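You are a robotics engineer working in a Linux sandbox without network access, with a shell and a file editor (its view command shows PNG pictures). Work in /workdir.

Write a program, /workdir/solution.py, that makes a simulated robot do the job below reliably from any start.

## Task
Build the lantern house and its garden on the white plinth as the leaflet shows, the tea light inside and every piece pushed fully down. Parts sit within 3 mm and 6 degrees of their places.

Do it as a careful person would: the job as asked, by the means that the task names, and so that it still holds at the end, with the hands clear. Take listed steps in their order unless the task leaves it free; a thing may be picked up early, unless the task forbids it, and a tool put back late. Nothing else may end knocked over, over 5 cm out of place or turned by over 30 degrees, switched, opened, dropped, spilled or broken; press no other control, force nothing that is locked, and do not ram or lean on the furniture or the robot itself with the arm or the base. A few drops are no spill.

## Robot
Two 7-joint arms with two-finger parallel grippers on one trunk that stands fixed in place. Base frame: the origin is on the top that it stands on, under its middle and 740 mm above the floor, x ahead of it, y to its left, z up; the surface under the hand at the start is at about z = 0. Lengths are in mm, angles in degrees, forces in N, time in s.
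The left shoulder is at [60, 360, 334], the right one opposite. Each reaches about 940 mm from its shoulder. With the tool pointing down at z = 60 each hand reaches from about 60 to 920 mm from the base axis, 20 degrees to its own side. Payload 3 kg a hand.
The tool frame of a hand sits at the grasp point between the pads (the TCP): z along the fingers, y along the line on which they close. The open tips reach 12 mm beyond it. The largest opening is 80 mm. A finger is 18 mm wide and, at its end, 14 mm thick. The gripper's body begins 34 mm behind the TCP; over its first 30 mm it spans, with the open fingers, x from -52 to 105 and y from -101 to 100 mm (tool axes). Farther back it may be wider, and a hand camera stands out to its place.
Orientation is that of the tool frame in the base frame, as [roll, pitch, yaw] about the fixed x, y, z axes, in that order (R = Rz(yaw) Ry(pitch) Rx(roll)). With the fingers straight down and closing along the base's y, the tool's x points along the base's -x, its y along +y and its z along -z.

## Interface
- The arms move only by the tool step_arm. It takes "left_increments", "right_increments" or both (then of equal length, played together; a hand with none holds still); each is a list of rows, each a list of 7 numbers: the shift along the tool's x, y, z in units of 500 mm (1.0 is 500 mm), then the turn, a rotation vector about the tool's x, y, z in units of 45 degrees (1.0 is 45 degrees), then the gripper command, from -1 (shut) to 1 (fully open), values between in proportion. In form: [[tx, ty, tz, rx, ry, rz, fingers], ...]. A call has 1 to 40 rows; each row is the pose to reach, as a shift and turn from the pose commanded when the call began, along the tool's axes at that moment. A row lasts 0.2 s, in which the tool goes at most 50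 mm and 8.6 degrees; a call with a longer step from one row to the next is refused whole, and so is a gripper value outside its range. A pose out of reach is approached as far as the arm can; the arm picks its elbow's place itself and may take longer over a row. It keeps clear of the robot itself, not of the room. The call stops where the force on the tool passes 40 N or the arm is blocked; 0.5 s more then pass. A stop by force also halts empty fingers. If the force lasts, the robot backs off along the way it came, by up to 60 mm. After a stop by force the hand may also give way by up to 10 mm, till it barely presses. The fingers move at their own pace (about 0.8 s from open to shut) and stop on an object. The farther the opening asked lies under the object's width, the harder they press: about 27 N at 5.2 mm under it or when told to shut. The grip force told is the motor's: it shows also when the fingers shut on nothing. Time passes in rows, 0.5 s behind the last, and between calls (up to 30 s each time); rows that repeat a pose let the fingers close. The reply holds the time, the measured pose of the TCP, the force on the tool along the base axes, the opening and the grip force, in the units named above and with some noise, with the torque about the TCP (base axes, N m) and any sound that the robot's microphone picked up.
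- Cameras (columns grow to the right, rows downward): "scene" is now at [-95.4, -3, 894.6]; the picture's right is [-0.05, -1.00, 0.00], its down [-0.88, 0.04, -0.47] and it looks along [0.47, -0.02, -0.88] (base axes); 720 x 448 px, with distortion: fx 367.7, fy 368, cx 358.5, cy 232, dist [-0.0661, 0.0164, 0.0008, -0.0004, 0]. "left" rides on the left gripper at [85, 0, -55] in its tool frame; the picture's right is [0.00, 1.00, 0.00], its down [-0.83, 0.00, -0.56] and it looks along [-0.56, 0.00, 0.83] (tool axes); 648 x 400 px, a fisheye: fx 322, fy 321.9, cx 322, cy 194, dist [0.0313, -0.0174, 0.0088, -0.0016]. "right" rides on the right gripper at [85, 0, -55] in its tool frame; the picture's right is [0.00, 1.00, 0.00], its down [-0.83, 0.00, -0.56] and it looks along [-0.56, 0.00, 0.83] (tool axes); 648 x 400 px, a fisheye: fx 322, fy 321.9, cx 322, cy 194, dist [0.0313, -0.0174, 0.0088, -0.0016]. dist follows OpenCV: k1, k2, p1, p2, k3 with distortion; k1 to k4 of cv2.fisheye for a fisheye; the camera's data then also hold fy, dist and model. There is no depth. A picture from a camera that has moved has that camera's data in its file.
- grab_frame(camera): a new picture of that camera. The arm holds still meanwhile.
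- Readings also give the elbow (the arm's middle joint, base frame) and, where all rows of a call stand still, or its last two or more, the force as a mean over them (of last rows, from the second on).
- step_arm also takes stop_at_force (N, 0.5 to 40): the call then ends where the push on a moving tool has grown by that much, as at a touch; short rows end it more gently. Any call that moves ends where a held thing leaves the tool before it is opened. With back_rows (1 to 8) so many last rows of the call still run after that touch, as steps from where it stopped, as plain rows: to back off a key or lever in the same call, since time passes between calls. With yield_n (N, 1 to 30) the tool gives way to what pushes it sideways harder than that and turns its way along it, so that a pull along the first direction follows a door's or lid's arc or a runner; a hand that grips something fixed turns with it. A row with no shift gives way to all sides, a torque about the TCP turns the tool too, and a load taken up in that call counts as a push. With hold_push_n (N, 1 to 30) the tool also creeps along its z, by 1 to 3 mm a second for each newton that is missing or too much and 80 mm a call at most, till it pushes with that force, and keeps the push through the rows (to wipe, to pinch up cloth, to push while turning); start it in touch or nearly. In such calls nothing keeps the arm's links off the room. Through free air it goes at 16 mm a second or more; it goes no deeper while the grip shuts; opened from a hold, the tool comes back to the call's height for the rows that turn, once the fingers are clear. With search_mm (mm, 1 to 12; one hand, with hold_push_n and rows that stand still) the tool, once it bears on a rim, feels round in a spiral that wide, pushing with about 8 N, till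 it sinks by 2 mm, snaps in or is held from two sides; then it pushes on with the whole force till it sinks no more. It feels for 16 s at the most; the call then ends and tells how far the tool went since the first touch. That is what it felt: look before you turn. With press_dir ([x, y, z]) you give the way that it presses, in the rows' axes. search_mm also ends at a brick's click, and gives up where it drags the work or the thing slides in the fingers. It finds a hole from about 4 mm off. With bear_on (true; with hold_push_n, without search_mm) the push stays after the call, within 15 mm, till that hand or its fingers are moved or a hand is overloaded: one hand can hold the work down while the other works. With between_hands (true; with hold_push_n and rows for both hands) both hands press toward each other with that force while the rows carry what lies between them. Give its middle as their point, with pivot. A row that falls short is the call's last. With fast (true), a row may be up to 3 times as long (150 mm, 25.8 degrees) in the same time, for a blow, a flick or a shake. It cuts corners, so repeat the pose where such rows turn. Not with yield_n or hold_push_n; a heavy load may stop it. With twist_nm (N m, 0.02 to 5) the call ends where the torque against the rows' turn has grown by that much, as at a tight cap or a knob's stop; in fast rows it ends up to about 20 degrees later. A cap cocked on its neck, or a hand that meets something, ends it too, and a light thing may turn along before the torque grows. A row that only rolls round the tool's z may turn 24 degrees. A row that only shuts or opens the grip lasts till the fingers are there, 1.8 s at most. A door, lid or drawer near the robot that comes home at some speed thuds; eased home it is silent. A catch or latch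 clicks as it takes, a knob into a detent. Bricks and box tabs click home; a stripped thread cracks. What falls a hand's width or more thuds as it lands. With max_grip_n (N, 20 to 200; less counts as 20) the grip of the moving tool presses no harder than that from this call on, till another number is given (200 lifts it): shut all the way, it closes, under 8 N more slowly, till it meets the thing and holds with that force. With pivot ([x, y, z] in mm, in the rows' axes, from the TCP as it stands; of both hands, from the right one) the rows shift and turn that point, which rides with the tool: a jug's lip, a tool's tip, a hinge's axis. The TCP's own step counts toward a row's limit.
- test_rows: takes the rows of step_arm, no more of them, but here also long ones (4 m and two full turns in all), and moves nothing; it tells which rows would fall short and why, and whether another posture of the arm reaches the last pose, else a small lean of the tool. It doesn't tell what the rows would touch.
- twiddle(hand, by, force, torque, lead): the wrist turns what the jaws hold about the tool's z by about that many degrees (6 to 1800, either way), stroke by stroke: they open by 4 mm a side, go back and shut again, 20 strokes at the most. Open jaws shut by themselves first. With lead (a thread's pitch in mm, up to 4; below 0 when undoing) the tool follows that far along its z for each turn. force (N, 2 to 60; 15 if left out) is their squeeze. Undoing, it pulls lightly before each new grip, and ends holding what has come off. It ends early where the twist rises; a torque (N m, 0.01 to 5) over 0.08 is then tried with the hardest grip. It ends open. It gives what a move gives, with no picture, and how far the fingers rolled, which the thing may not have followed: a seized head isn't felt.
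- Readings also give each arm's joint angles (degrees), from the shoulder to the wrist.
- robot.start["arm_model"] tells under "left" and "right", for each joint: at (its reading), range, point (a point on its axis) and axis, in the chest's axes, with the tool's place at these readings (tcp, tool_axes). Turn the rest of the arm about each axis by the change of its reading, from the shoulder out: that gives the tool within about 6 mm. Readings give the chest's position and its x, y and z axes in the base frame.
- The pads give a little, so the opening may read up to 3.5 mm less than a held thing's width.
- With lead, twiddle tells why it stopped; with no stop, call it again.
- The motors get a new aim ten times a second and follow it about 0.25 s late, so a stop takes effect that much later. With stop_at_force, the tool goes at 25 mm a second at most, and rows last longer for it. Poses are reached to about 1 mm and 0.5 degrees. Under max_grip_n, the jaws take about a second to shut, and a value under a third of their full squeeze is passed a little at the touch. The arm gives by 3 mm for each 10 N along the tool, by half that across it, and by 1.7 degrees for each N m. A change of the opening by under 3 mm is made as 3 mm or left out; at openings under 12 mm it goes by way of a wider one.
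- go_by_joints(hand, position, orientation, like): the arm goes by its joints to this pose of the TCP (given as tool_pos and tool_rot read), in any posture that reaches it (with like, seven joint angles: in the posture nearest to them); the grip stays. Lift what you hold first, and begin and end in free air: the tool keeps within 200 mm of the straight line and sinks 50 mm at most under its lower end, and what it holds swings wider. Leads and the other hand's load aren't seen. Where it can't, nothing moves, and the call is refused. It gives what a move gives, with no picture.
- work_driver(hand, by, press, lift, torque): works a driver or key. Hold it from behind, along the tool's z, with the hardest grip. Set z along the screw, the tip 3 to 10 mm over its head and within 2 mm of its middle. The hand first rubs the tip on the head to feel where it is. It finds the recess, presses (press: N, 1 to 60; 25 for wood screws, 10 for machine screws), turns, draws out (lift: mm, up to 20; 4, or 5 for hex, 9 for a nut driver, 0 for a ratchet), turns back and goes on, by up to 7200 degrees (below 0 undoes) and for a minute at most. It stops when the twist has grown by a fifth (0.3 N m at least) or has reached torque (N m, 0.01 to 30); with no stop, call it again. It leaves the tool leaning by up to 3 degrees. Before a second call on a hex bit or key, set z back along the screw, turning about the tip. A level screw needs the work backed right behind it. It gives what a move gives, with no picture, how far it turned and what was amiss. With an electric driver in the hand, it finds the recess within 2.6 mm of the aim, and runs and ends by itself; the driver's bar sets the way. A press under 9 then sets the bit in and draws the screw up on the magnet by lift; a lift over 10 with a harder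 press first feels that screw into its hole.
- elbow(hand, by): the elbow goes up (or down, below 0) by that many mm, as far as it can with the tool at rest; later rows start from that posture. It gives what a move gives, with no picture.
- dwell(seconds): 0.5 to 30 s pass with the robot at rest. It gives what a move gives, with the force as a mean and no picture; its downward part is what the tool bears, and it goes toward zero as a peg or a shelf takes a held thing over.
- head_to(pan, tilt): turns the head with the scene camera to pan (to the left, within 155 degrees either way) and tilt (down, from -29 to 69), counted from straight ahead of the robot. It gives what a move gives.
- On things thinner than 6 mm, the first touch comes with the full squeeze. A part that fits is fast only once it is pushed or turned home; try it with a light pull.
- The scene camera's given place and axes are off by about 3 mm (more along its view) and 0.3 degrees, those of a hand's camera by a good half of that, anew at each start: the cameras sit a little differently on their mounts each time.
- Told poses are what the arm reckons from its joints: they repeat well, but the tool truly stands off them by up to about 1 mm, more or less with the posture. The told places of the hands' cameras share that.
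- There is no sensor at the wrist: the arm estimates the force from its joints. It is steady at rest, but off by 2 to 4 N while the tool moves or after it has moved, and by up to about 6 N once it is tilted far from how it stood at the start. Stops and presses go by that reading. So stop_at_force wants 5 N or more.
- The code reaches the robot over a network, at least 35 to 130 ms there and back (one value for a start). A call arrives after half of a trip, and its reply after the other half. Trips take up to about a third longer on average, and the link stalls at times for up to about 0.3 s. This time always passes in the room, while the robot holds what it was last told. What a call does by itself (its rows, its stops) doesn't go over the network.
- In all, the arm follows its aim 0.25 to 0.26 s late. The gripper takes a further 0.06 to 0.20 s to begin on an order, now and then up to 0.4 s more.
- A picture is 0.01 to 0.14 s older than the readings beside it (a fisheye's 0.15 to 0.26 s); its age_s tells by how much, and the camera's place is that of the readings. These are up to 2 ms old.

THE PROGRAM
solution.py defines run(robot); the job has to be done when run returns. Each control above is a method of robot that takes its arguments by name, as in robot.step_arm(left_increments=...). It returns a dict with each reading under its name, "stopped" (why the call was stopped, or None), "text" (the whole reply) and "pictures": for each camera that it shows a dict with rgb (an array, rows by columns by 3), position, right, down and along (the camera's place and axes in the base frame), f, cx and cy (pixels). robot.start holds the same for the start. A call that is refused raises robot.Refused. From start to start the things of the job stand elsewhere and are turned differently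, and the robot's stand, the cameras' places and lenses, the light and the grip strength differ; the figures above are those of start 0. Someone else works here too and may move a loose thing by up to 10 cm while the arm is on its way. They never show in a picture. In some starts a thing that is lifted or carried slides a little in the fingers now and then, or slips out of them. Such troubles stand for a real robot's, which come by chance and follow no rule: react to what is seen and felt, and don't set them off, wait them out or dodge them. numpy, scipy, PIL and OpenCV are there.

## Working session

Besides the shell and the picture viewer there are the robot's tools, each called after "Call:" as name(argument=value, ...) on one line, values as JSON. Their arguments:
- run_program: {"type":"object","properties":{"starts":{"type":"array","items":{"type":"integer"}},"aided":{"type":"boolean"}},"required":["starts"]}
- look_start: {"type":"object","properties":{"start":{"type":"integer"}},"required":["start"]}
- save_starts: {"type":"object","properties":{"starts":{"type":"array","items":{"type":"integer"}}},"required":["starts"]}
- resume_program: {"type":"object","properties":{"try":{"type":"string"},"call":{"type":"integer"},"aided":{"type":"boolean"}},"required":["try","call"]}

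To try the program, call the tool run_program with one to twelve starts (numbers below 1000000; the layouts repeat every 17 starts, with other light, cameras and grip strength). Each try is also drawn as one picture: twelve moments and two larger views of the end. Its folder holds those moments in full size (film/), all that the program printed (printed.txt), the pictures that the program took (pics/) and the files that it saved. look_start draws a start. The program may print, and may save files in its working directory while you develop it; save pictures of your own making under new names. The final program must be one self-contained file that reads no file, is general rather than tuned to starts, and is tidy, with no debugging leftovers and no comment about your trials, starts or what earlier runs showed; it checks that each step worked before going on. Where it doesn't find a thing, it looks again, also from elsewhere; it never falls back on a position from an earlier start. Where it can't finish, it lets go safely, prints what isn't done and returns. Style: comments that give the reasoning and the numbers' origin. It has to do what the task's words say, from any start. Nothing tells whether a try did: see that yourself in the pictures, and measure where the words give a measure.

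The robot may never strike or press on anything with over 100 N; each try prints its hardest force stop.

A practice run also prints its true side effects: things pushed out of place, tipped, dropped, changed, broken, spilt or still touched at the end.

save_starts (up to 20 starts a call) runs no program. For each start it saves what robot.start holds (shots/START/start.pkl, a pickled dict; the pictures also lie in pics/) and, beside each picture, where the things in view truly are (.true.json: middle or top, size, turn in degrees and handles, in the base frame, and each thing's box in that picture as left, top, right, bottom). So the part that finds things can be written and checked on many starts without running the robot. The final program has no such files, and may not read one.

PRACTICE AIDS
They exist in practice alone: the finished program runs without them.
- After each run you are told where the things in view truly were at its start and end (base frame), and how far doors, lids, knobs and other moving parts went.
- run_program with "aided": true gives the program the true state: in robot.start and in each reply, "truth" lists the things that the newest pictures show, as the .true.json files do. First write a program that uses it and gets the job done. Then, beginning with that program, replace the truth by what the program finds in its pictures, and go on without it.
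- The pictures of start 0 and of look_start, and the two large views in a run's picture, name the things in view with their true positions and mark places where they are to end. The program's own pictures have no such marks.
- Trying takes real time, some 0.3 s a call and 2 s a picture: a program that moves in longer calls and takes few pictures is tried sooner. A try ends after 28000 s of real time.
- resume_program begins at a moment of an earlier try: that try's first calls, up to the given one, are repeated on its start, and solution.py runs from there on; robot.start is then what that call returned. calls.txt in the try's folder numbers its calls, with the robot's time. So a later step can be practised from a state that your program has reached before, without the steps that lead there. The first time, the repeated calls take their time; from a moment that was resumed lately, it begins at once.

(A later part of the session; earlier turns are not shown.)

Call:
run_program(starts=[68,69,70,73,74,75,78,80,84,79], aided=true)

```text
start 68: the program ran to its end; ended at 1964 s after 1093 calls; force stops 0; side effects: none; picture: runs/036_start68/film.png
truly, at the start (base frame, mm): house plinth middle [409.0, 40.0, 11.0], turned -89.0 degrees; battery tea light middle [175.0, 249.0, 19.0], turned 171.0 degrees; door gable middle [440.0, 295.0, 62.0], turned -90.0 degrees; window gable middle [505.0, 295.0, 62.0], turned -90.0 degrees; side wall middle [310.0, 295.0, 36.0], turned -90.0 degrees; dark fir half middle [375.0, 425.0, 47.0], turned -90.0 degrees; pale fir half middle [440.0, -335.0, 48.0], turned -90.0 degrees; picket fence middle [310.0, -335.0, 28.0], turned -90.0 degrees; side wall middle [375.0, 295.0, 36.0], turned -90.0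 degrees; dark fir half middle [440.0, 425.0, 47.0], turned -90.0 degrees; pale fir half middle [500.0, -335.0, 48.0], turned -90.0 degrees; picket fence middle [370.0, -335.0, 28.0], turned -90.0 degrees; house roof middle [429.0, -200.0, 41.0], turned 50.0 degrees; brick chimney middle [314.0, -252.0, 30.0], turned -168.0 degrees; wooden snowman middle [317.0, -137.0, 42.0], turned 46.0 degrees; parts board middle [380.0, 350.0, 10.0], turned -90.0 degrees
truly, at the end (base frame, mm): house plinth middle [410.0, 40.0, 11.0], turned -89.0 degrees; door gable middle [396.0, 40.0, 60.0], turned -89.0 degrees; window gable middle [468.0, 42.0, 60.0], turned -89.0 degrees; side wall middle [431.0, 81.0, 46.0], turned -179.0 degrees; dark fir half middle [452.0, -61.0, 45.0], turned 91.0 degrees; pale fir half middle [452.0, -61.0, 58.0], turned 1.0 degrees; picket fence middle [341.0, 87.0, 26.0], turned 91.0 degrees; side wall middle [432.0, 1.0, 46.0], turned -179.0 degrees; dark fir half middle [448.0, 143.0, 45.0], turned -89.0 degrees; pale fir half middle [448.0, 143.0, 58.0], turned -179.0 degrees; picket fence middle [343.0, -9.0, 26.0], turned 91.0 degrees; house roof middle [433.0, 41.0, 103.0], turned 91.0 degrees; brick chimney middle [432.0, 41.0, 134.0], turned -89.0 degrees; wooden snowman middle [377.0, -66.0, 42.0], turned 56.0 degrees; parts board middle [382.0, 350.0, 10.0], turned -90.0 degrees; parts board middle [380.0, -261.0, 10.0], turned -90.0 degrees
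truly, parts that move: door lever turns from 0 (shut) to 40 (open) degrees: -0 at the start, -0 to -0 on the way, -0 at the end
the right (dropped door gable).
the fingers missed the door gable.
the right (dropped side wall).
there was no room to grip the side wall.
the left (dropped dark fir half).
the right (dropped pale fir half).
the left (dropped picket fence).
the picket fence lay badly in the fingers.
The lantern house and its garden are built.

start 69: the program ran to its end; ended at 755 s after 186 calls; force stops 0; side effects: none; picture: runs/036_start69/film.png
truly, at the start (base frame, mm): house plinth middle [293.0, -21.0, 11.0], turned 1.0 degrees; battery tea light middle [217.0, 243.0, 24.0], turned 114.0 degrees; door gable middle [440.0, 245.0, 62.0], turned -90.0 degrees; window gable middle [505.0, 245.0, 62.0], turned -90.0 degrees; side wall middle [310.0, 245.0, 36.0], turned -90.0 degrees; dark fir half middle [375.0, 375.0, 47.0], turned -90.0 degrees; pale fir half middle [440.0, -385.0, 48.0], turned -90.0 degrees; picket fence middle [310.0, -385.0, 28.0], turned -90.0 degrees; side wall middle [375.0, 245.0, 36.0], turned -90.0 degrees; dark fir half middle [440.0, 375.0, 47.0], turned -90.0 degrees; pale fir half middle [500.0, -385.0, 48.0], turned -90.0 degrees; picket fence middle [370.0, -385.0, 28.0], turned -90.0 degrees; house roof middle [440.0, -260.0, 41.0], turned -90.0 degrees; brick chimney middle [551.0, -341.0, 12.0], turned -121.0 degrees; wooden snowman middle [334.0, -150.0, 13.0], turned -21.0 degrees; house leaflet middle [630.0, -5.0, 133.0], turned -90.0 degrees
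truly, at the end (base frame, mm): house plinth middle [293.0, -21.0, 11.0], turned 1.0 degrees; battery tea light middle [186.0, 336.0, 19.0], turned 81.0 degrees; door gable middle [440.0, 245.0, 62.0], turned -90.0 degrees; window gable middle [505.0, 245.0, 62.0], turned -90.0 degrees; side wall middle [310.0, 245.0, 36.0], turned -90.0 degrees; dark fir half middle [375.0, 375.0, 47.0], turned -90.0 degrees; pale fir half middle [440.0, -385.0, 48.0], turned -90.0 degrees; picket fence middle [310.0, -385.0, 28.0], turned -90.0 degrees; side wall middle [375.0, 245.0, 36.0], turned -90.0 degrees; dark fir half middle [440.0, 375.0, 47.0], turned -90.0 degrees; pale fir half middle [500.0, -385.0, 48.0], turned -90.0 degrees; picket fence middle [370.0, -385.0, 28.0], turned -90.0 degrees; house roof middle [440.0, -260.0, 41.0], turned -90.0 degrees; brick chimney middle [551.0, -341.0, 12.0], turned -121.0 degrees; wooden snowman middle [334.0, -150.0, 13.0], turned -21.0 degrees; parts board middle [380.0, -310.0, 10.0], turned -90.0 degrees
the tea light has moved.
there was no room to grip the tea light.
Stopped, as there was no room to grip the tea light. Not done: tea light, door gable, window gable, side wall, side wall

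start 70: the program ran to its end; ended at 1601 s after 835 calls; force stops 0; side effects: none; picture: runs/036_start70/film.png
truly, at the start (base frame, mm): house plinth middle [284.0, -58.0, 11.0], turned -15.0 degrees; battery tea light middle [200.0, 239.0, 27.0], turned 177.0 degrees; door gable middle [390.0, 195.0, 62.0], turned -90.0 degrees; window gable middle [455.0, 195.0, 62.0], turned -90.0 degrees; side wall middle [260.0, 195.0, 36.0], turned -90.0 degrees; dark fir half middle [325.0, 325.0, 47.0], turned -90.0 degrees; pale fir half middle [390.0, -435.0, 48.0], turned -90.0 degrees; picket fence middle [260.0, -435.0, 28.0], turned -90.0 degrees; side wall middle [325.0, 195.0, 36.0], turned -90.0 degrees; dark fir half middle [390.0, 325.0, 47.0], turned -90.0 degrees; pale fir half middle [450.0, -435.0, 48.0], turned -90.0 degrees; picket fence middle [320.0, -435.0, 28.0], turned -90.0 degrees; house roof middle [374.0, -287.0, 41.0], turned -73.0 degrees; brick chimney middle [255.0, -335.0, 30.0], turned -90.0 degrees; wooden snowman middle [291.0, -427.0, 42.0], turned 175.0 degrees; house leaflet middle [586.0, -55.0, 133.0], turned -91.0 degrees
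truly, at the end (base frame, mm): house plinth middle [284.0, -57.0, 11.0], turned -15.0 degrees; door gable middle [280.0, -70.0, 60.0], turned 165.0 degrees; window gable middle [299.0, -1.0, 60.0], turned -15.0 degrees; side wall middle [328.0, -46.0, 46.0], turned -105.0 degrees; dark fir half middle [393.0, -45.0, 45.0], turned -15.0 degrees; pale fir half middle [393.0, -46.0, 58.0], turned 75.0 degrees; picket fence middle [312.0, -135.0, 26.0], turned -15.0 degrees; side wall middle [251.0, -25.0, 46.0], turned -105.0 degrees; dark fir half middle [196.0, 9.0, 45.0], turned -15.0 degrees; pale fir half middle [196.0, 9.0, 58.0], turned -106.0 degrees; picket fence middle [219.0, -110.0, 26.0], turned 164.0 degrees; house roof middle [289.0, -36.0, 103.0], turned -15.0 degrees; brick chimney middle [289.0, -36.0, 134.0], turned -15.0 degrees; wooden snowman middle [376.0, -119.0, 42.0], turned 103.0 degrees; parts board middle [331.0, -360.0, 10.0], turned -90.0 degrees
the door gable does not go in.
the right (dropped window gable).
there was no room to grip the window gable.
The lantern house and its garden are built.

start 73: the program ran to its end; ended at 1349 s after 542 calls; force stops 0; side effects: none; picture: runs/036_start73/film.png
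truly, at the start (base frame, mm): house plinth middle [305.0, 58.0, 11.0], turned -161.0 degrees; battery tea light middle [228.0, 333.0, 24.0], turned 11.0 degrees; door gable middle [447.0, 352.0, 62.0], turned -86.0 degrees; window gable middle [512.0, 356.0, 62.0], turned -86.0 degrees; side wall middle [318.0, 343.0, 36.0], turned -86.0 degrees; dark fir half middle [374.0, 477.0, 47.0], turned -86.0 degrees; pale fir half middle [440.0, -335.0, 48.0], turned -90.0 degrees; picket fence middle [310.0, -335.0, 28.0], turned -90.0 degrees; side wall middle [383.0, 348.0, 36.0], turned -86.0 degrees; dark fir half middle [439.0, 482.0, 47.0], turned -86.0 degrees; pale fir half middle [500.0, -335.0, 48.0], turned -90.0 degrees; picket fence middle [370.0, -335.0, 28.0], turned -90.0 degrees; house roof middle [440.0, -210.0, 41.0], turned -90.0 degrees; brick chimney middle [305.0, -235.0, 30.0], turned -90.0 degrees; wooden snowman middle [354.0, -231.0, 42.0], turned -38.0 degrees; house leaflet middle [630.0, 45.0, 133.0], turned -90.0 degrees
truly, at the end (base frame, mm): house plinth middle [321.0, 114.0, 11.0], turned -160.0 degrees; battery tea light middle [119.0, -480.0, 19.0], turned -73.0 degrees; door gable middle [447.0, 352.0, 62.0], turned -86.0 degrees; window gable middle [512.0, 356.0, 62.0], turned -86.0 degrees; side wall middle [318.0, 343.0, 36.0], turned -86.0 degrees; dark fir half middle [374.0, 477.0, 47.0], turned -86.0 degrees; pale fir half middle [440.0, -335.0, 48.0], turned -90.0 degrees; picket fence middle [310.0, -335.0, 28.0], turned -90.0 degrees; side wall middle [383.0, 348.0, 36.0], turned -86.0 degrees; dark fir half middle [439.0, 482.0, 47.0], turned -86.0 degrees; pale fir half middle [500.0, -335.0, 48.0], turned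 -90.0 degrees; picket fence middle [370.0, -335.0, 28.0], turned -90.0 degrees; house roof middle [440.0, -210.0, 41.0], turned -90.0 degrees; brick chimney middle [305.0, -235.0, 30.0], turned -90.0 degrees; wooden snowman middle [354.0, -231.0, 42.0], turned -38.0 degrees; parts board middle [384.0, 403.0, 10.0], turned -86.0 degrees
the tea light is not to be made out in the fingers.
the tea light has slipped out of the fingers.
the tea light is not to be seen.
there was no room to grip the tea light.
Stopped, as there was no room to grip the tea light. Not done: tea light, door gable, window gable, side wall, side wall

start 74: the program ran to its end; ended at 1737 s after 897 calls; force stops 0; side effects: none; picture: runs/036_start74/film.png
truly, at the start (base frame, mm): house plinth middle [287.0, 27.0, 11.0], turned -167.0 degrees; battery tea light middle [215.0, 376.0, 27.0], turned 19.0 degrees; door gable middle [390.0, 295.0, 62.0], turned -90.0 degrees; window gable middle [455.0, 295.0, 62.0], turned -90.0 degrees; side wall middle [260.0, 295.0, 36.0], turned -90.0 degrees; dark fir half middle [325.0, 425.0, 47.0], turned -90.0 degrees; pale fir half middle [423.0, -389.0, 48.0], turned -87.0 degrees; picket fence middle [294.0, -396.0, 28.0], turned -87.0 degrees; side wall middle [325.0, 295.0, 36.0], turned -90.0 degrees; dark fir half middle [390.0, 425.0, 47.0], turned -90.0 degrees; pale fir half middle [483.0, -386.0, 48.0], turned -87.0 degrees; picket fence middle [354.0, -393.0, 28.0], turned -87.0 degrees; house roof middle [417.0, -264.0, 41.0], turned -87.0 degrees; brick chimney middle [313.0, -317.0, 30.0], turned -33.0 degrees; wooden snowman middle [280.0, -232.0, 43.0], turned -87.0 degrees; house leaflet middle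 [580.0, 45.0, 133.0], turned -90.0 degrees
truly, at the end (base frame, mm): house plinth middle [285.0, 22.0, 11.0], turned -167.0 degrees; window gable middle [298.0, -35.0, 60.0], turned -167.0 degrees; side wall middle [251.0, -9.0, 46.0], turned -77.0 degrees; dark fir half middle [194.0, -39.0, 45.0], turned 12.0 degrees; pale fir half middle [195.0, -39.0, 58.0], turned -77.0 degrees; picket fence middle [224.0, 78.0, 26.0], turned 12.0 degrees; side wall middle [329.0, 9.0, 46.0], turned -77.0 degrees; dark fir half middle [394.0, 5.0, 45.0], turned -167.0 degrees; pale fir half middle [394.0, 5.0, 58.0], turned 103.0 degrees; picket fence middle [317.0, 99.0, 26.0], turned -167.0 degrees; house roof middle [290.0, 0.0, 103.0], turned -167.0 degrees; brick chimney middle [290.0, 0.0, 134.0], turned 13.0 degrees; wooden snowman middle [175.0, 33.0, 42.0], turned -114.0 degrees; parts board middle [330.0, 350.0, 10.0], turned -90.0 degrees; parts board middle [359.0, -318.0, 10.0], turned -87.0 degrees
the door gable does not go in.
the left (dropped window gable).
the left (dropped picket fence).
the fingers missed the snowman.
the plinth has moved.
The lantern house and its garden are built.

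start 75: the program ran to its end; ended at 1263 s after 616 calls; force stops 0; side effects: none; picture: runs/036_start75/film.png
truly, at the start (base frame, mm): house plinth middle [277.0, -92.0, 11.0], turned 29.0 degrees; battery tea light middle [149.0, 199.0, 19.0], turned 12.0 degrees; door gable middle [474.0, 196.0, 62.0], turned -90.0 degrees; window gable middle [539.0, 196.0, 62.0], turned -90.0 degrees; side wall middle [344.0, 197.0, 36.0], turned -90.0 degrees; dark fir half middle [410.0, 327.0, 47.0], turned -90.0 degrees; pale fir half middle [440.0, -485.0, 48.0], turned -90.0 degrees; picket fence middle [310.0, -485.0, 28.0], turned -90.0 degrees; side wall middle [409.0, 197.0, 36.0], turned -90.0 degrees; dark fir half middle [475.0, 326.0, 47.0], turned -90.0 degrees; pale fir half middle [500.0, -485.0, 48.0], turned -90.0 degrees; picket fence middle [370.0, -485.0, 28.0], turned -90.0 degrees; house roof middle [449.0, -335.0, 41.0], turned -84.0 degrees; brick chimney middle [346.0, -422.0, 30.0], turned 117.0 degrees; wooden snowman middle [316.0, -276.0, 34.0], turned 126.0 degrees; parts board middle [380.0, -410.0, 10.0], turned -90.0 degrees
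truly, at the end (base frame, mm): house plinth middle [277.0, -92.0, 11.0], turned 29.0 degrees; battery tea light middle [267.0, -72.0, 37.0], turned 41.0 degrees; door gable middle [284.0, -104.0, 60.0], turned 29.0 degrees; window gable middle [249.0, -41.0, 60.0], turned -151.0 degrees; side wall middle [302.0, -53.0, 46.0], turned -61.0 degrees; dark fir half middle [411.0, 327.0, 47.0], turned -90.0 degrees; pale fir half middle [440.0, -485.0, 48.0], turned -90.0 degrees; picket fence middle [310.0, -485.0, 28.0], turned -90.0 degrees; side wall middle [84.0, -30.0, 2.0], turned -160.0 degrees; dark fir half middle [476.0, 326.0, 47.0], turned -90.0 degrees; pale fir half middle [500.0, -485.0, 48.0], turned -90.0 degrees; picket fence middle [370.0, -485.0, 28.0], turned -90.0 degrees; house roof middle [449.0, -335.0, 41.0], turned -84.0 degrees; brick chimney middle [346.0, -422.0, 30.0], turned 117.0 degrees; wooden snowman middle [316.0, -276.0, 34.0], turned 126.0 degrees; parts board middle [380.0, -410.0, 10.0], turned -90.0 degrees
the left (dropped door gable).
the left (dropped side wall).
there was no room to grip the side wall.
Stopped, as there was no room to grip the side wall. Not done: side wall, roof, chimney, dark fir half, dark fir half, p

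start 78: the program ran to its end; ended at 1276 s after 663 calls; force stops 0; side effects: none; picture: runs/036_start78/film.png
truly, at the start (base frame, mm): house plinth middle [234.0, -103.0, 11.0], turned -86.0 degrees; battery tea light middle [167.0, 162.0, 24.0], turned 172.0 degrees; door gable middle [390.0, 145.0, 62.0], turned -90.0 degrees; window gable middle [455.0, 145.0, 62.0], turned -90.0 degrees; side wall middle [260.0, 145.0, 36.0], turned -90.0 degrees; dark fir half middle [325.0, 275.0, 47.0], turned -90.0 degrees; pale fir half middle [390.0, -485.0, 48.0], turned -90.0 degrees; picket fence middle [260.0, -485.0, 28.0], turned -90.0 degrees; side wall middle [325.0, 145.0, 36.0], turned -90.0 degrees; dark fir half middle [390.0, 275.0, 47.0], turned -90.0 degrees; pale fir half middle [450.0, -485.0, 48.0], turned -90.0 degrees; picket fence middle [320.0, -485.0, 28.0], turned -90.0 degrees; house roof middle [390.0, -360.0, 41.0], turned -90.0 degrees; brick chimney middle [505.0, -507.0, 12.0], turned -4.0 degrees; wooden snowman middle [301.0, -290.0, 42.0], turned 74.0 degrees; house leaflet middle [580.0, -105.0, 133.0], turned -90.0 degrees
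truly, at the end (base frame, mm): house plinth middle [234.0, -103.0, 11.0], turned -86.0 degrees; door gable middle [220.0, -104.0, 60.0], turned -86.0 degrees; window gable middle [292.0, -99.0, 60.0], turned -86.0 degrees; side wall middle [259.0, -142.0, 46.0], turned 4.0 degrees; dark fir half middle [491.0, 64.0, 23.0], turned 13.0 degrees; pale fir half middle [390.0, -485.0, 48.0], turned -90.0 degrees; picket fence middle [260.0, -485.0, 28.0], turned -90.0 degrees; side wall middle [253.0, -62.0, 46.0], turned -176.0 degrees; dark fir half middle [280.0, -202.0, 45.0], turned 94.0 degrees; pale fir half middle [450.0, -485.0, 48.0], turned -90.0 degrees; picket fence middle [320.0, -485.0, 28.0], turned -90.0 degrees; house roof middle [256.0, -102.0, 103.0], turned -86.0 degrees; brick chimney middle [256.0, -102.0, 134.0], turned -86.0 degrees; wooden snowman middle [301.0, -290.0, 42.0], turned 74.0 degrees; parts board middle [330.0, -410.0, 10.0], turned -90.0 degrees
the right (dropped tea light).
the left (dropped side wall).
the left (dropped dark fir half).
there was no room to grip the dark fir half.
Stopped, as there was no room to grip the dark fir half. Not done: dark fir half, pale fir half, pale fir half, picket f

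start 80: the program ran to its end; ended at 1616 s after 893 calls; force stops 0; side effects: none; picture: runs/036_start80/film.png
truly, at the start (base frame, mm): house plinth middle [343.0, -87.0, 11.0], turned 6.0 degrees; battery tea light middle [132.0, 231.0, 19.0], turned 127.0 degrees; door gable middle [440.0, 145.0, 62.0], turned -90.0 degrees; window gable middle [505.0, 145.0, 62.0], turned -90.0 degrees; side wall middle [310.0, 145.0, 36.0], turned -90.0 degrees; dark fir half middle [375.0, 275.0, 47.0], turned -90.0 degrees; pale fir half middle [440.0, -485.0, 48.0], turned -90.0 degrees; picket fence middle [310.0, -485.0, 28.0], turned -90.0 degrees; side wall middle [375.0, 145.0, 36.0], turned -90.0 degrees; dark fir half middle [440.0, 275.0, 47.0], turned -90.0 degrees; pale fir half middle [500.0, -485.0, 48.0], turned -90.0 degrees; picket fence middle [370.0, -485.0, 28.0], turned -90.0 degrees; house roof middle [440.0, -360.0, 41.0], turned -90.0 degrees; brick chimney middle [529.0, -387.0, 30.0], turned -88.0 degrees; wooden snowman middle [316.0, -352.0, 42.0], turned 76.0 degrees; parts board middle [380.0, -410.0, 10.0], turned -90.0 degrees
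truly, at the end (base frame, mm): house plinth middle [343.0, -87.0, 11.0], turned 6.0 degrees; door gable middle [344.0, -101.0, 60.0], turned -174.0 degrees; window gable middle [337.0, -29.0, 60.0], turned -174.0 degrees; side wall middle [381.0, -61.0, 46.0], turned -84.0 degrees; dark fir half middle [441.0, -37.0, 45.0], turned -175.0 degrees; pale fir half middle [238.0, -58.0, 58.0], turned 94.0 degrees; picket fence middle [398.0, -150.0, 26.0], turned 6.0 degrees; side wall middle [301.0, -69.0, 46.0], turned -84.0 degrees; dark fir half middle [238.0, -58.0, 45.0], turned -175.0 degrees; pale fir half middle [441.0, -37.0, 58.0], turned 95.0 degrees; picket fence middle [302.0, -160.0, 26.0], turned -174.0 degrees; house roof middle [341.0, -65.0, 103.0], turned -174.0 degrees; brick chimney middle [341.0, -65.0, 134.0], turned 6.0 degrees; wooden snowman middle [451.0, -112.0, 42.0], turned 86.0 degrees; parts board middle [380.0, -410.0, 10.0], turned -90.0 degrees
the right (dropped window gable).
the right (dropped dark fir half).
the right (dropped pale fir half).
there was no room to grip the pale fir half.
The lantern house and its garden are built.

start 84: the program ran to its end; ended at 1866 s after 1060 calls; force stops 0; side effects: none; picture: runs/036_start84/film.png
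truly, at the start (base frame, mm): house plinth middle [263.0, 27.0, 11.0], turned 15.0 degrees; battery tea light middle [215.0, 238.0, 23.0], turned 129.0 degrees; door gable middle [440.0, 245.0, 62.0], turned -90.0 degrees; window gable middle [505.0, 245.0, 62.0], turned -90.0 degrees; side wall middle [310.0, 245.0, 36.0], turned -90.0 degrees; dark fir half middle [375.0, 375.0, 47.0], turned -90.0 degrees; pale fir half middle [440.0, -385.0, 48.0], turned -90.0 degrees; picket fence middle [310.0, -385.0, 28.0], turned -90.0 degrees; side wall middle [375.0, 245.0, 36.0], turned -90.0 degrees; dark fir half middle [440.0, 375.0, 47.0], turned -90.0 degrees; pale fir half middle [500.0, -385.0, 48.0], turned -90.0 degrees; picket fence middle [370.0, -385.0, 28.0], turned -90.0 degrees; house roof middle [449.0, -241.0, 41.0], turned -104.0 degrees; brick chimney middle [334.0, -464.0, 12.0], turned -93.0 degrees; wooden snowman middle [500.0, -505.0, 13.0], turned 180.0 degrees; house leaflet middle [630.0, -5.0, 133.0], turned -90.0 degrees
truly, at the end (base frame, mm): house plinth middle [263.0, 27.0, 11.0], turned 15.0 degrees; door gable middle [267.0, 13.0, 60.0], turned -165.0 degrees; side wall middle [296.0, 58.0, 46.0], turned -75.0 degrees; dark fir half middle [351.0, 92.0, 45.0], turned 15.0 degrees; pale fir half middle [351.0, 92.0, 58.0], turned 105.0 degrees; picket fence middle [327.0, -27.0, 26.0], turned -165.0 degrees; side wall middle [219.0, 38.0, 46.0], turned -75.0 degrees; dark fir half middle [154.0, 39.0, 45.0], turned -165.0 degrees; pale fir half middle [154.0, 39.0, 58.0], turned -75.0 degrees; picket fence middle [234.0, -51.0, 26.0], turned 15.0 degrees; house roof middle [257.0, 49.0, 103.0], turned -165.0 degrees; brick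 chimney middle [257.0, 49.0, 134.0], turned -165.0 degrees; wooden snowman middle [374.0, 20.0, 42.0], turned -82.0 degrees; parts board middle [379.0, -309.0, 10.0], turned -90.0 degrees; parts board middle [380.0, 300.0, 10.0], turned -90.0 degrees
the right (dropped tea light).
the right (dropped door gable).
the right (dropped chimney).
the chimney does not sit in its place.
the left (dropped dark fir half).
there was no room to grip the dark fir half.
the right (dropped pale fir half).
The lantern house and its garden are built.

start 79: the program ran to its end; ended at 1145 s after 673 calls; force stops 0; side effects: none; picture: runs/036_start79/film.png
truly, at the start (base frame, mm): house plinth middle [303.0, 6.0, 11.0], turned -14.0 degrees; battery tea light middle [198.0, 242.0, 19.0], turned 166.0 degrees; door gable middle [440.0, 245.0, 62.0], turned -90.0 degrees; window gable middle [505.0, 245.0, 62.0], turned -90.0 degrees; side wall middle [310.0, 245.0, 36.0], turned -90.0 degrees; dark fir half middle [375.0, 375.0, 47.0], turned -90.0 degrees; pale fir half middle [440.0, -385.0, 48.0], turned -90.0 degrees; picket fence middle [310.0, -385.0, 28.0], turned -90.0 degrees; side wall middle [375.0, 245.0, 36.0], turned -90.0 degrees; dark fir half middle [440.0, 375.0, 47.0], turned -90.0 degrees; pale fir half middle [500.0, -385.0, 48.0], turned -90.0 degrees; picket fence middle [370.0, -385.0, 28.0], turned -90.0 degrees; house roof middle [406.0, -235.0, 41.0], turned -75.0 degrees; brick chimney middle [305.0, -285.0, 30.0], turned -90.0 degrees; wooden snowman middle [309.0, -175.0, 34.0], turned 159.0 degrees; house leaflet middle [638.0, -8.0, 133.0], turned -90.0 degrees
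truly, at the end (base frame, mm): house plinth middle [302.0, 6.0, 11.0], turned -14.0 degrees; door gable middle [299.0, -8.0, 60.0], turned -15.0 degrees; window gable middle [317.0, 62.0, 60.0], turned -15.0 degrees; side wall middle [347.0, 17.0, 46.0], turned -104.0 degrees; dark fir half middle [411.0, 19.0, 45.0], turned -14.0 degrees; pale fir half middle [411.0, 19.0, 58.0], turned -104.0 degrees; picket fence middle [332.0, -72.0, 26.0], turned 166.0 degrees; side wall middle [269.0, 37.0, 46.0], turned -104.0 degrees; dark fir half middle [214.0, 70.0, 45.0], turned -14.0 degrees; pale fir half middle [214.0, 70.0, 58.0], turned -104.0 degrees; picket fence middle [239.0, -48.0, 26.0], turned -14.0 degrees; house roof middle [308.0, 27.0, 103.0], turned 166.0 degrees; brick chimney middle [308.0, 27.0, 134.0], turned 166.0 degrees; wooden snowman middle [396.0, -54.0, 42.0], turned 149.0 degrees; parts board middle [380.0, -310.0, 10.0], turned -90.0 degrees; parts board middle [380.0, 300.0, 10.0], turned -90.0 degrees
the right (dropped pale fir half).
The lantern house and its garden are built.
```

```bash
cd /workdir; ls; ls dev; wc -l dev/[a-e]_*.py; ls runs | tail -15
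```

```text
dev
pics
runs
shots
solution.py
start0
L.sh
a_head.py
b_kit.py
base0.py
c_fit.py
c_room.py
c_view.py
d_motion.py
e1.py
e2.py
e3.py
e4.py
e5.py
e6.py
e7.py
e7b.py
e8.py
e9.py
e_job.py
ins.py
layouts.pkl
mk.sh
o.sh
off.py
sub.py
t1.py
t_find.py
t_hold.py
t_replay.py
t_sim.py
t_why.py
vis.py
x_aid.py
x_aided.py
x_drop.py
x_log.py
x_resume.py
x_truth.py
    94 dev/a_head.py
   299 dev/b_kit.py
   211 dev/c_fit.py
   231 dev/c_room.py
   157 dev/c_view.py
   470 dev/d_motion.py
   743 dev/e_job.py
  2205 total
032_start65
032_start66
032_start67
033_start67
034_start67
036_start68
036_start69
036_start70
036_start73
036_start74
036_start75
036_start78
036_start79
036_start80
036_start84
```

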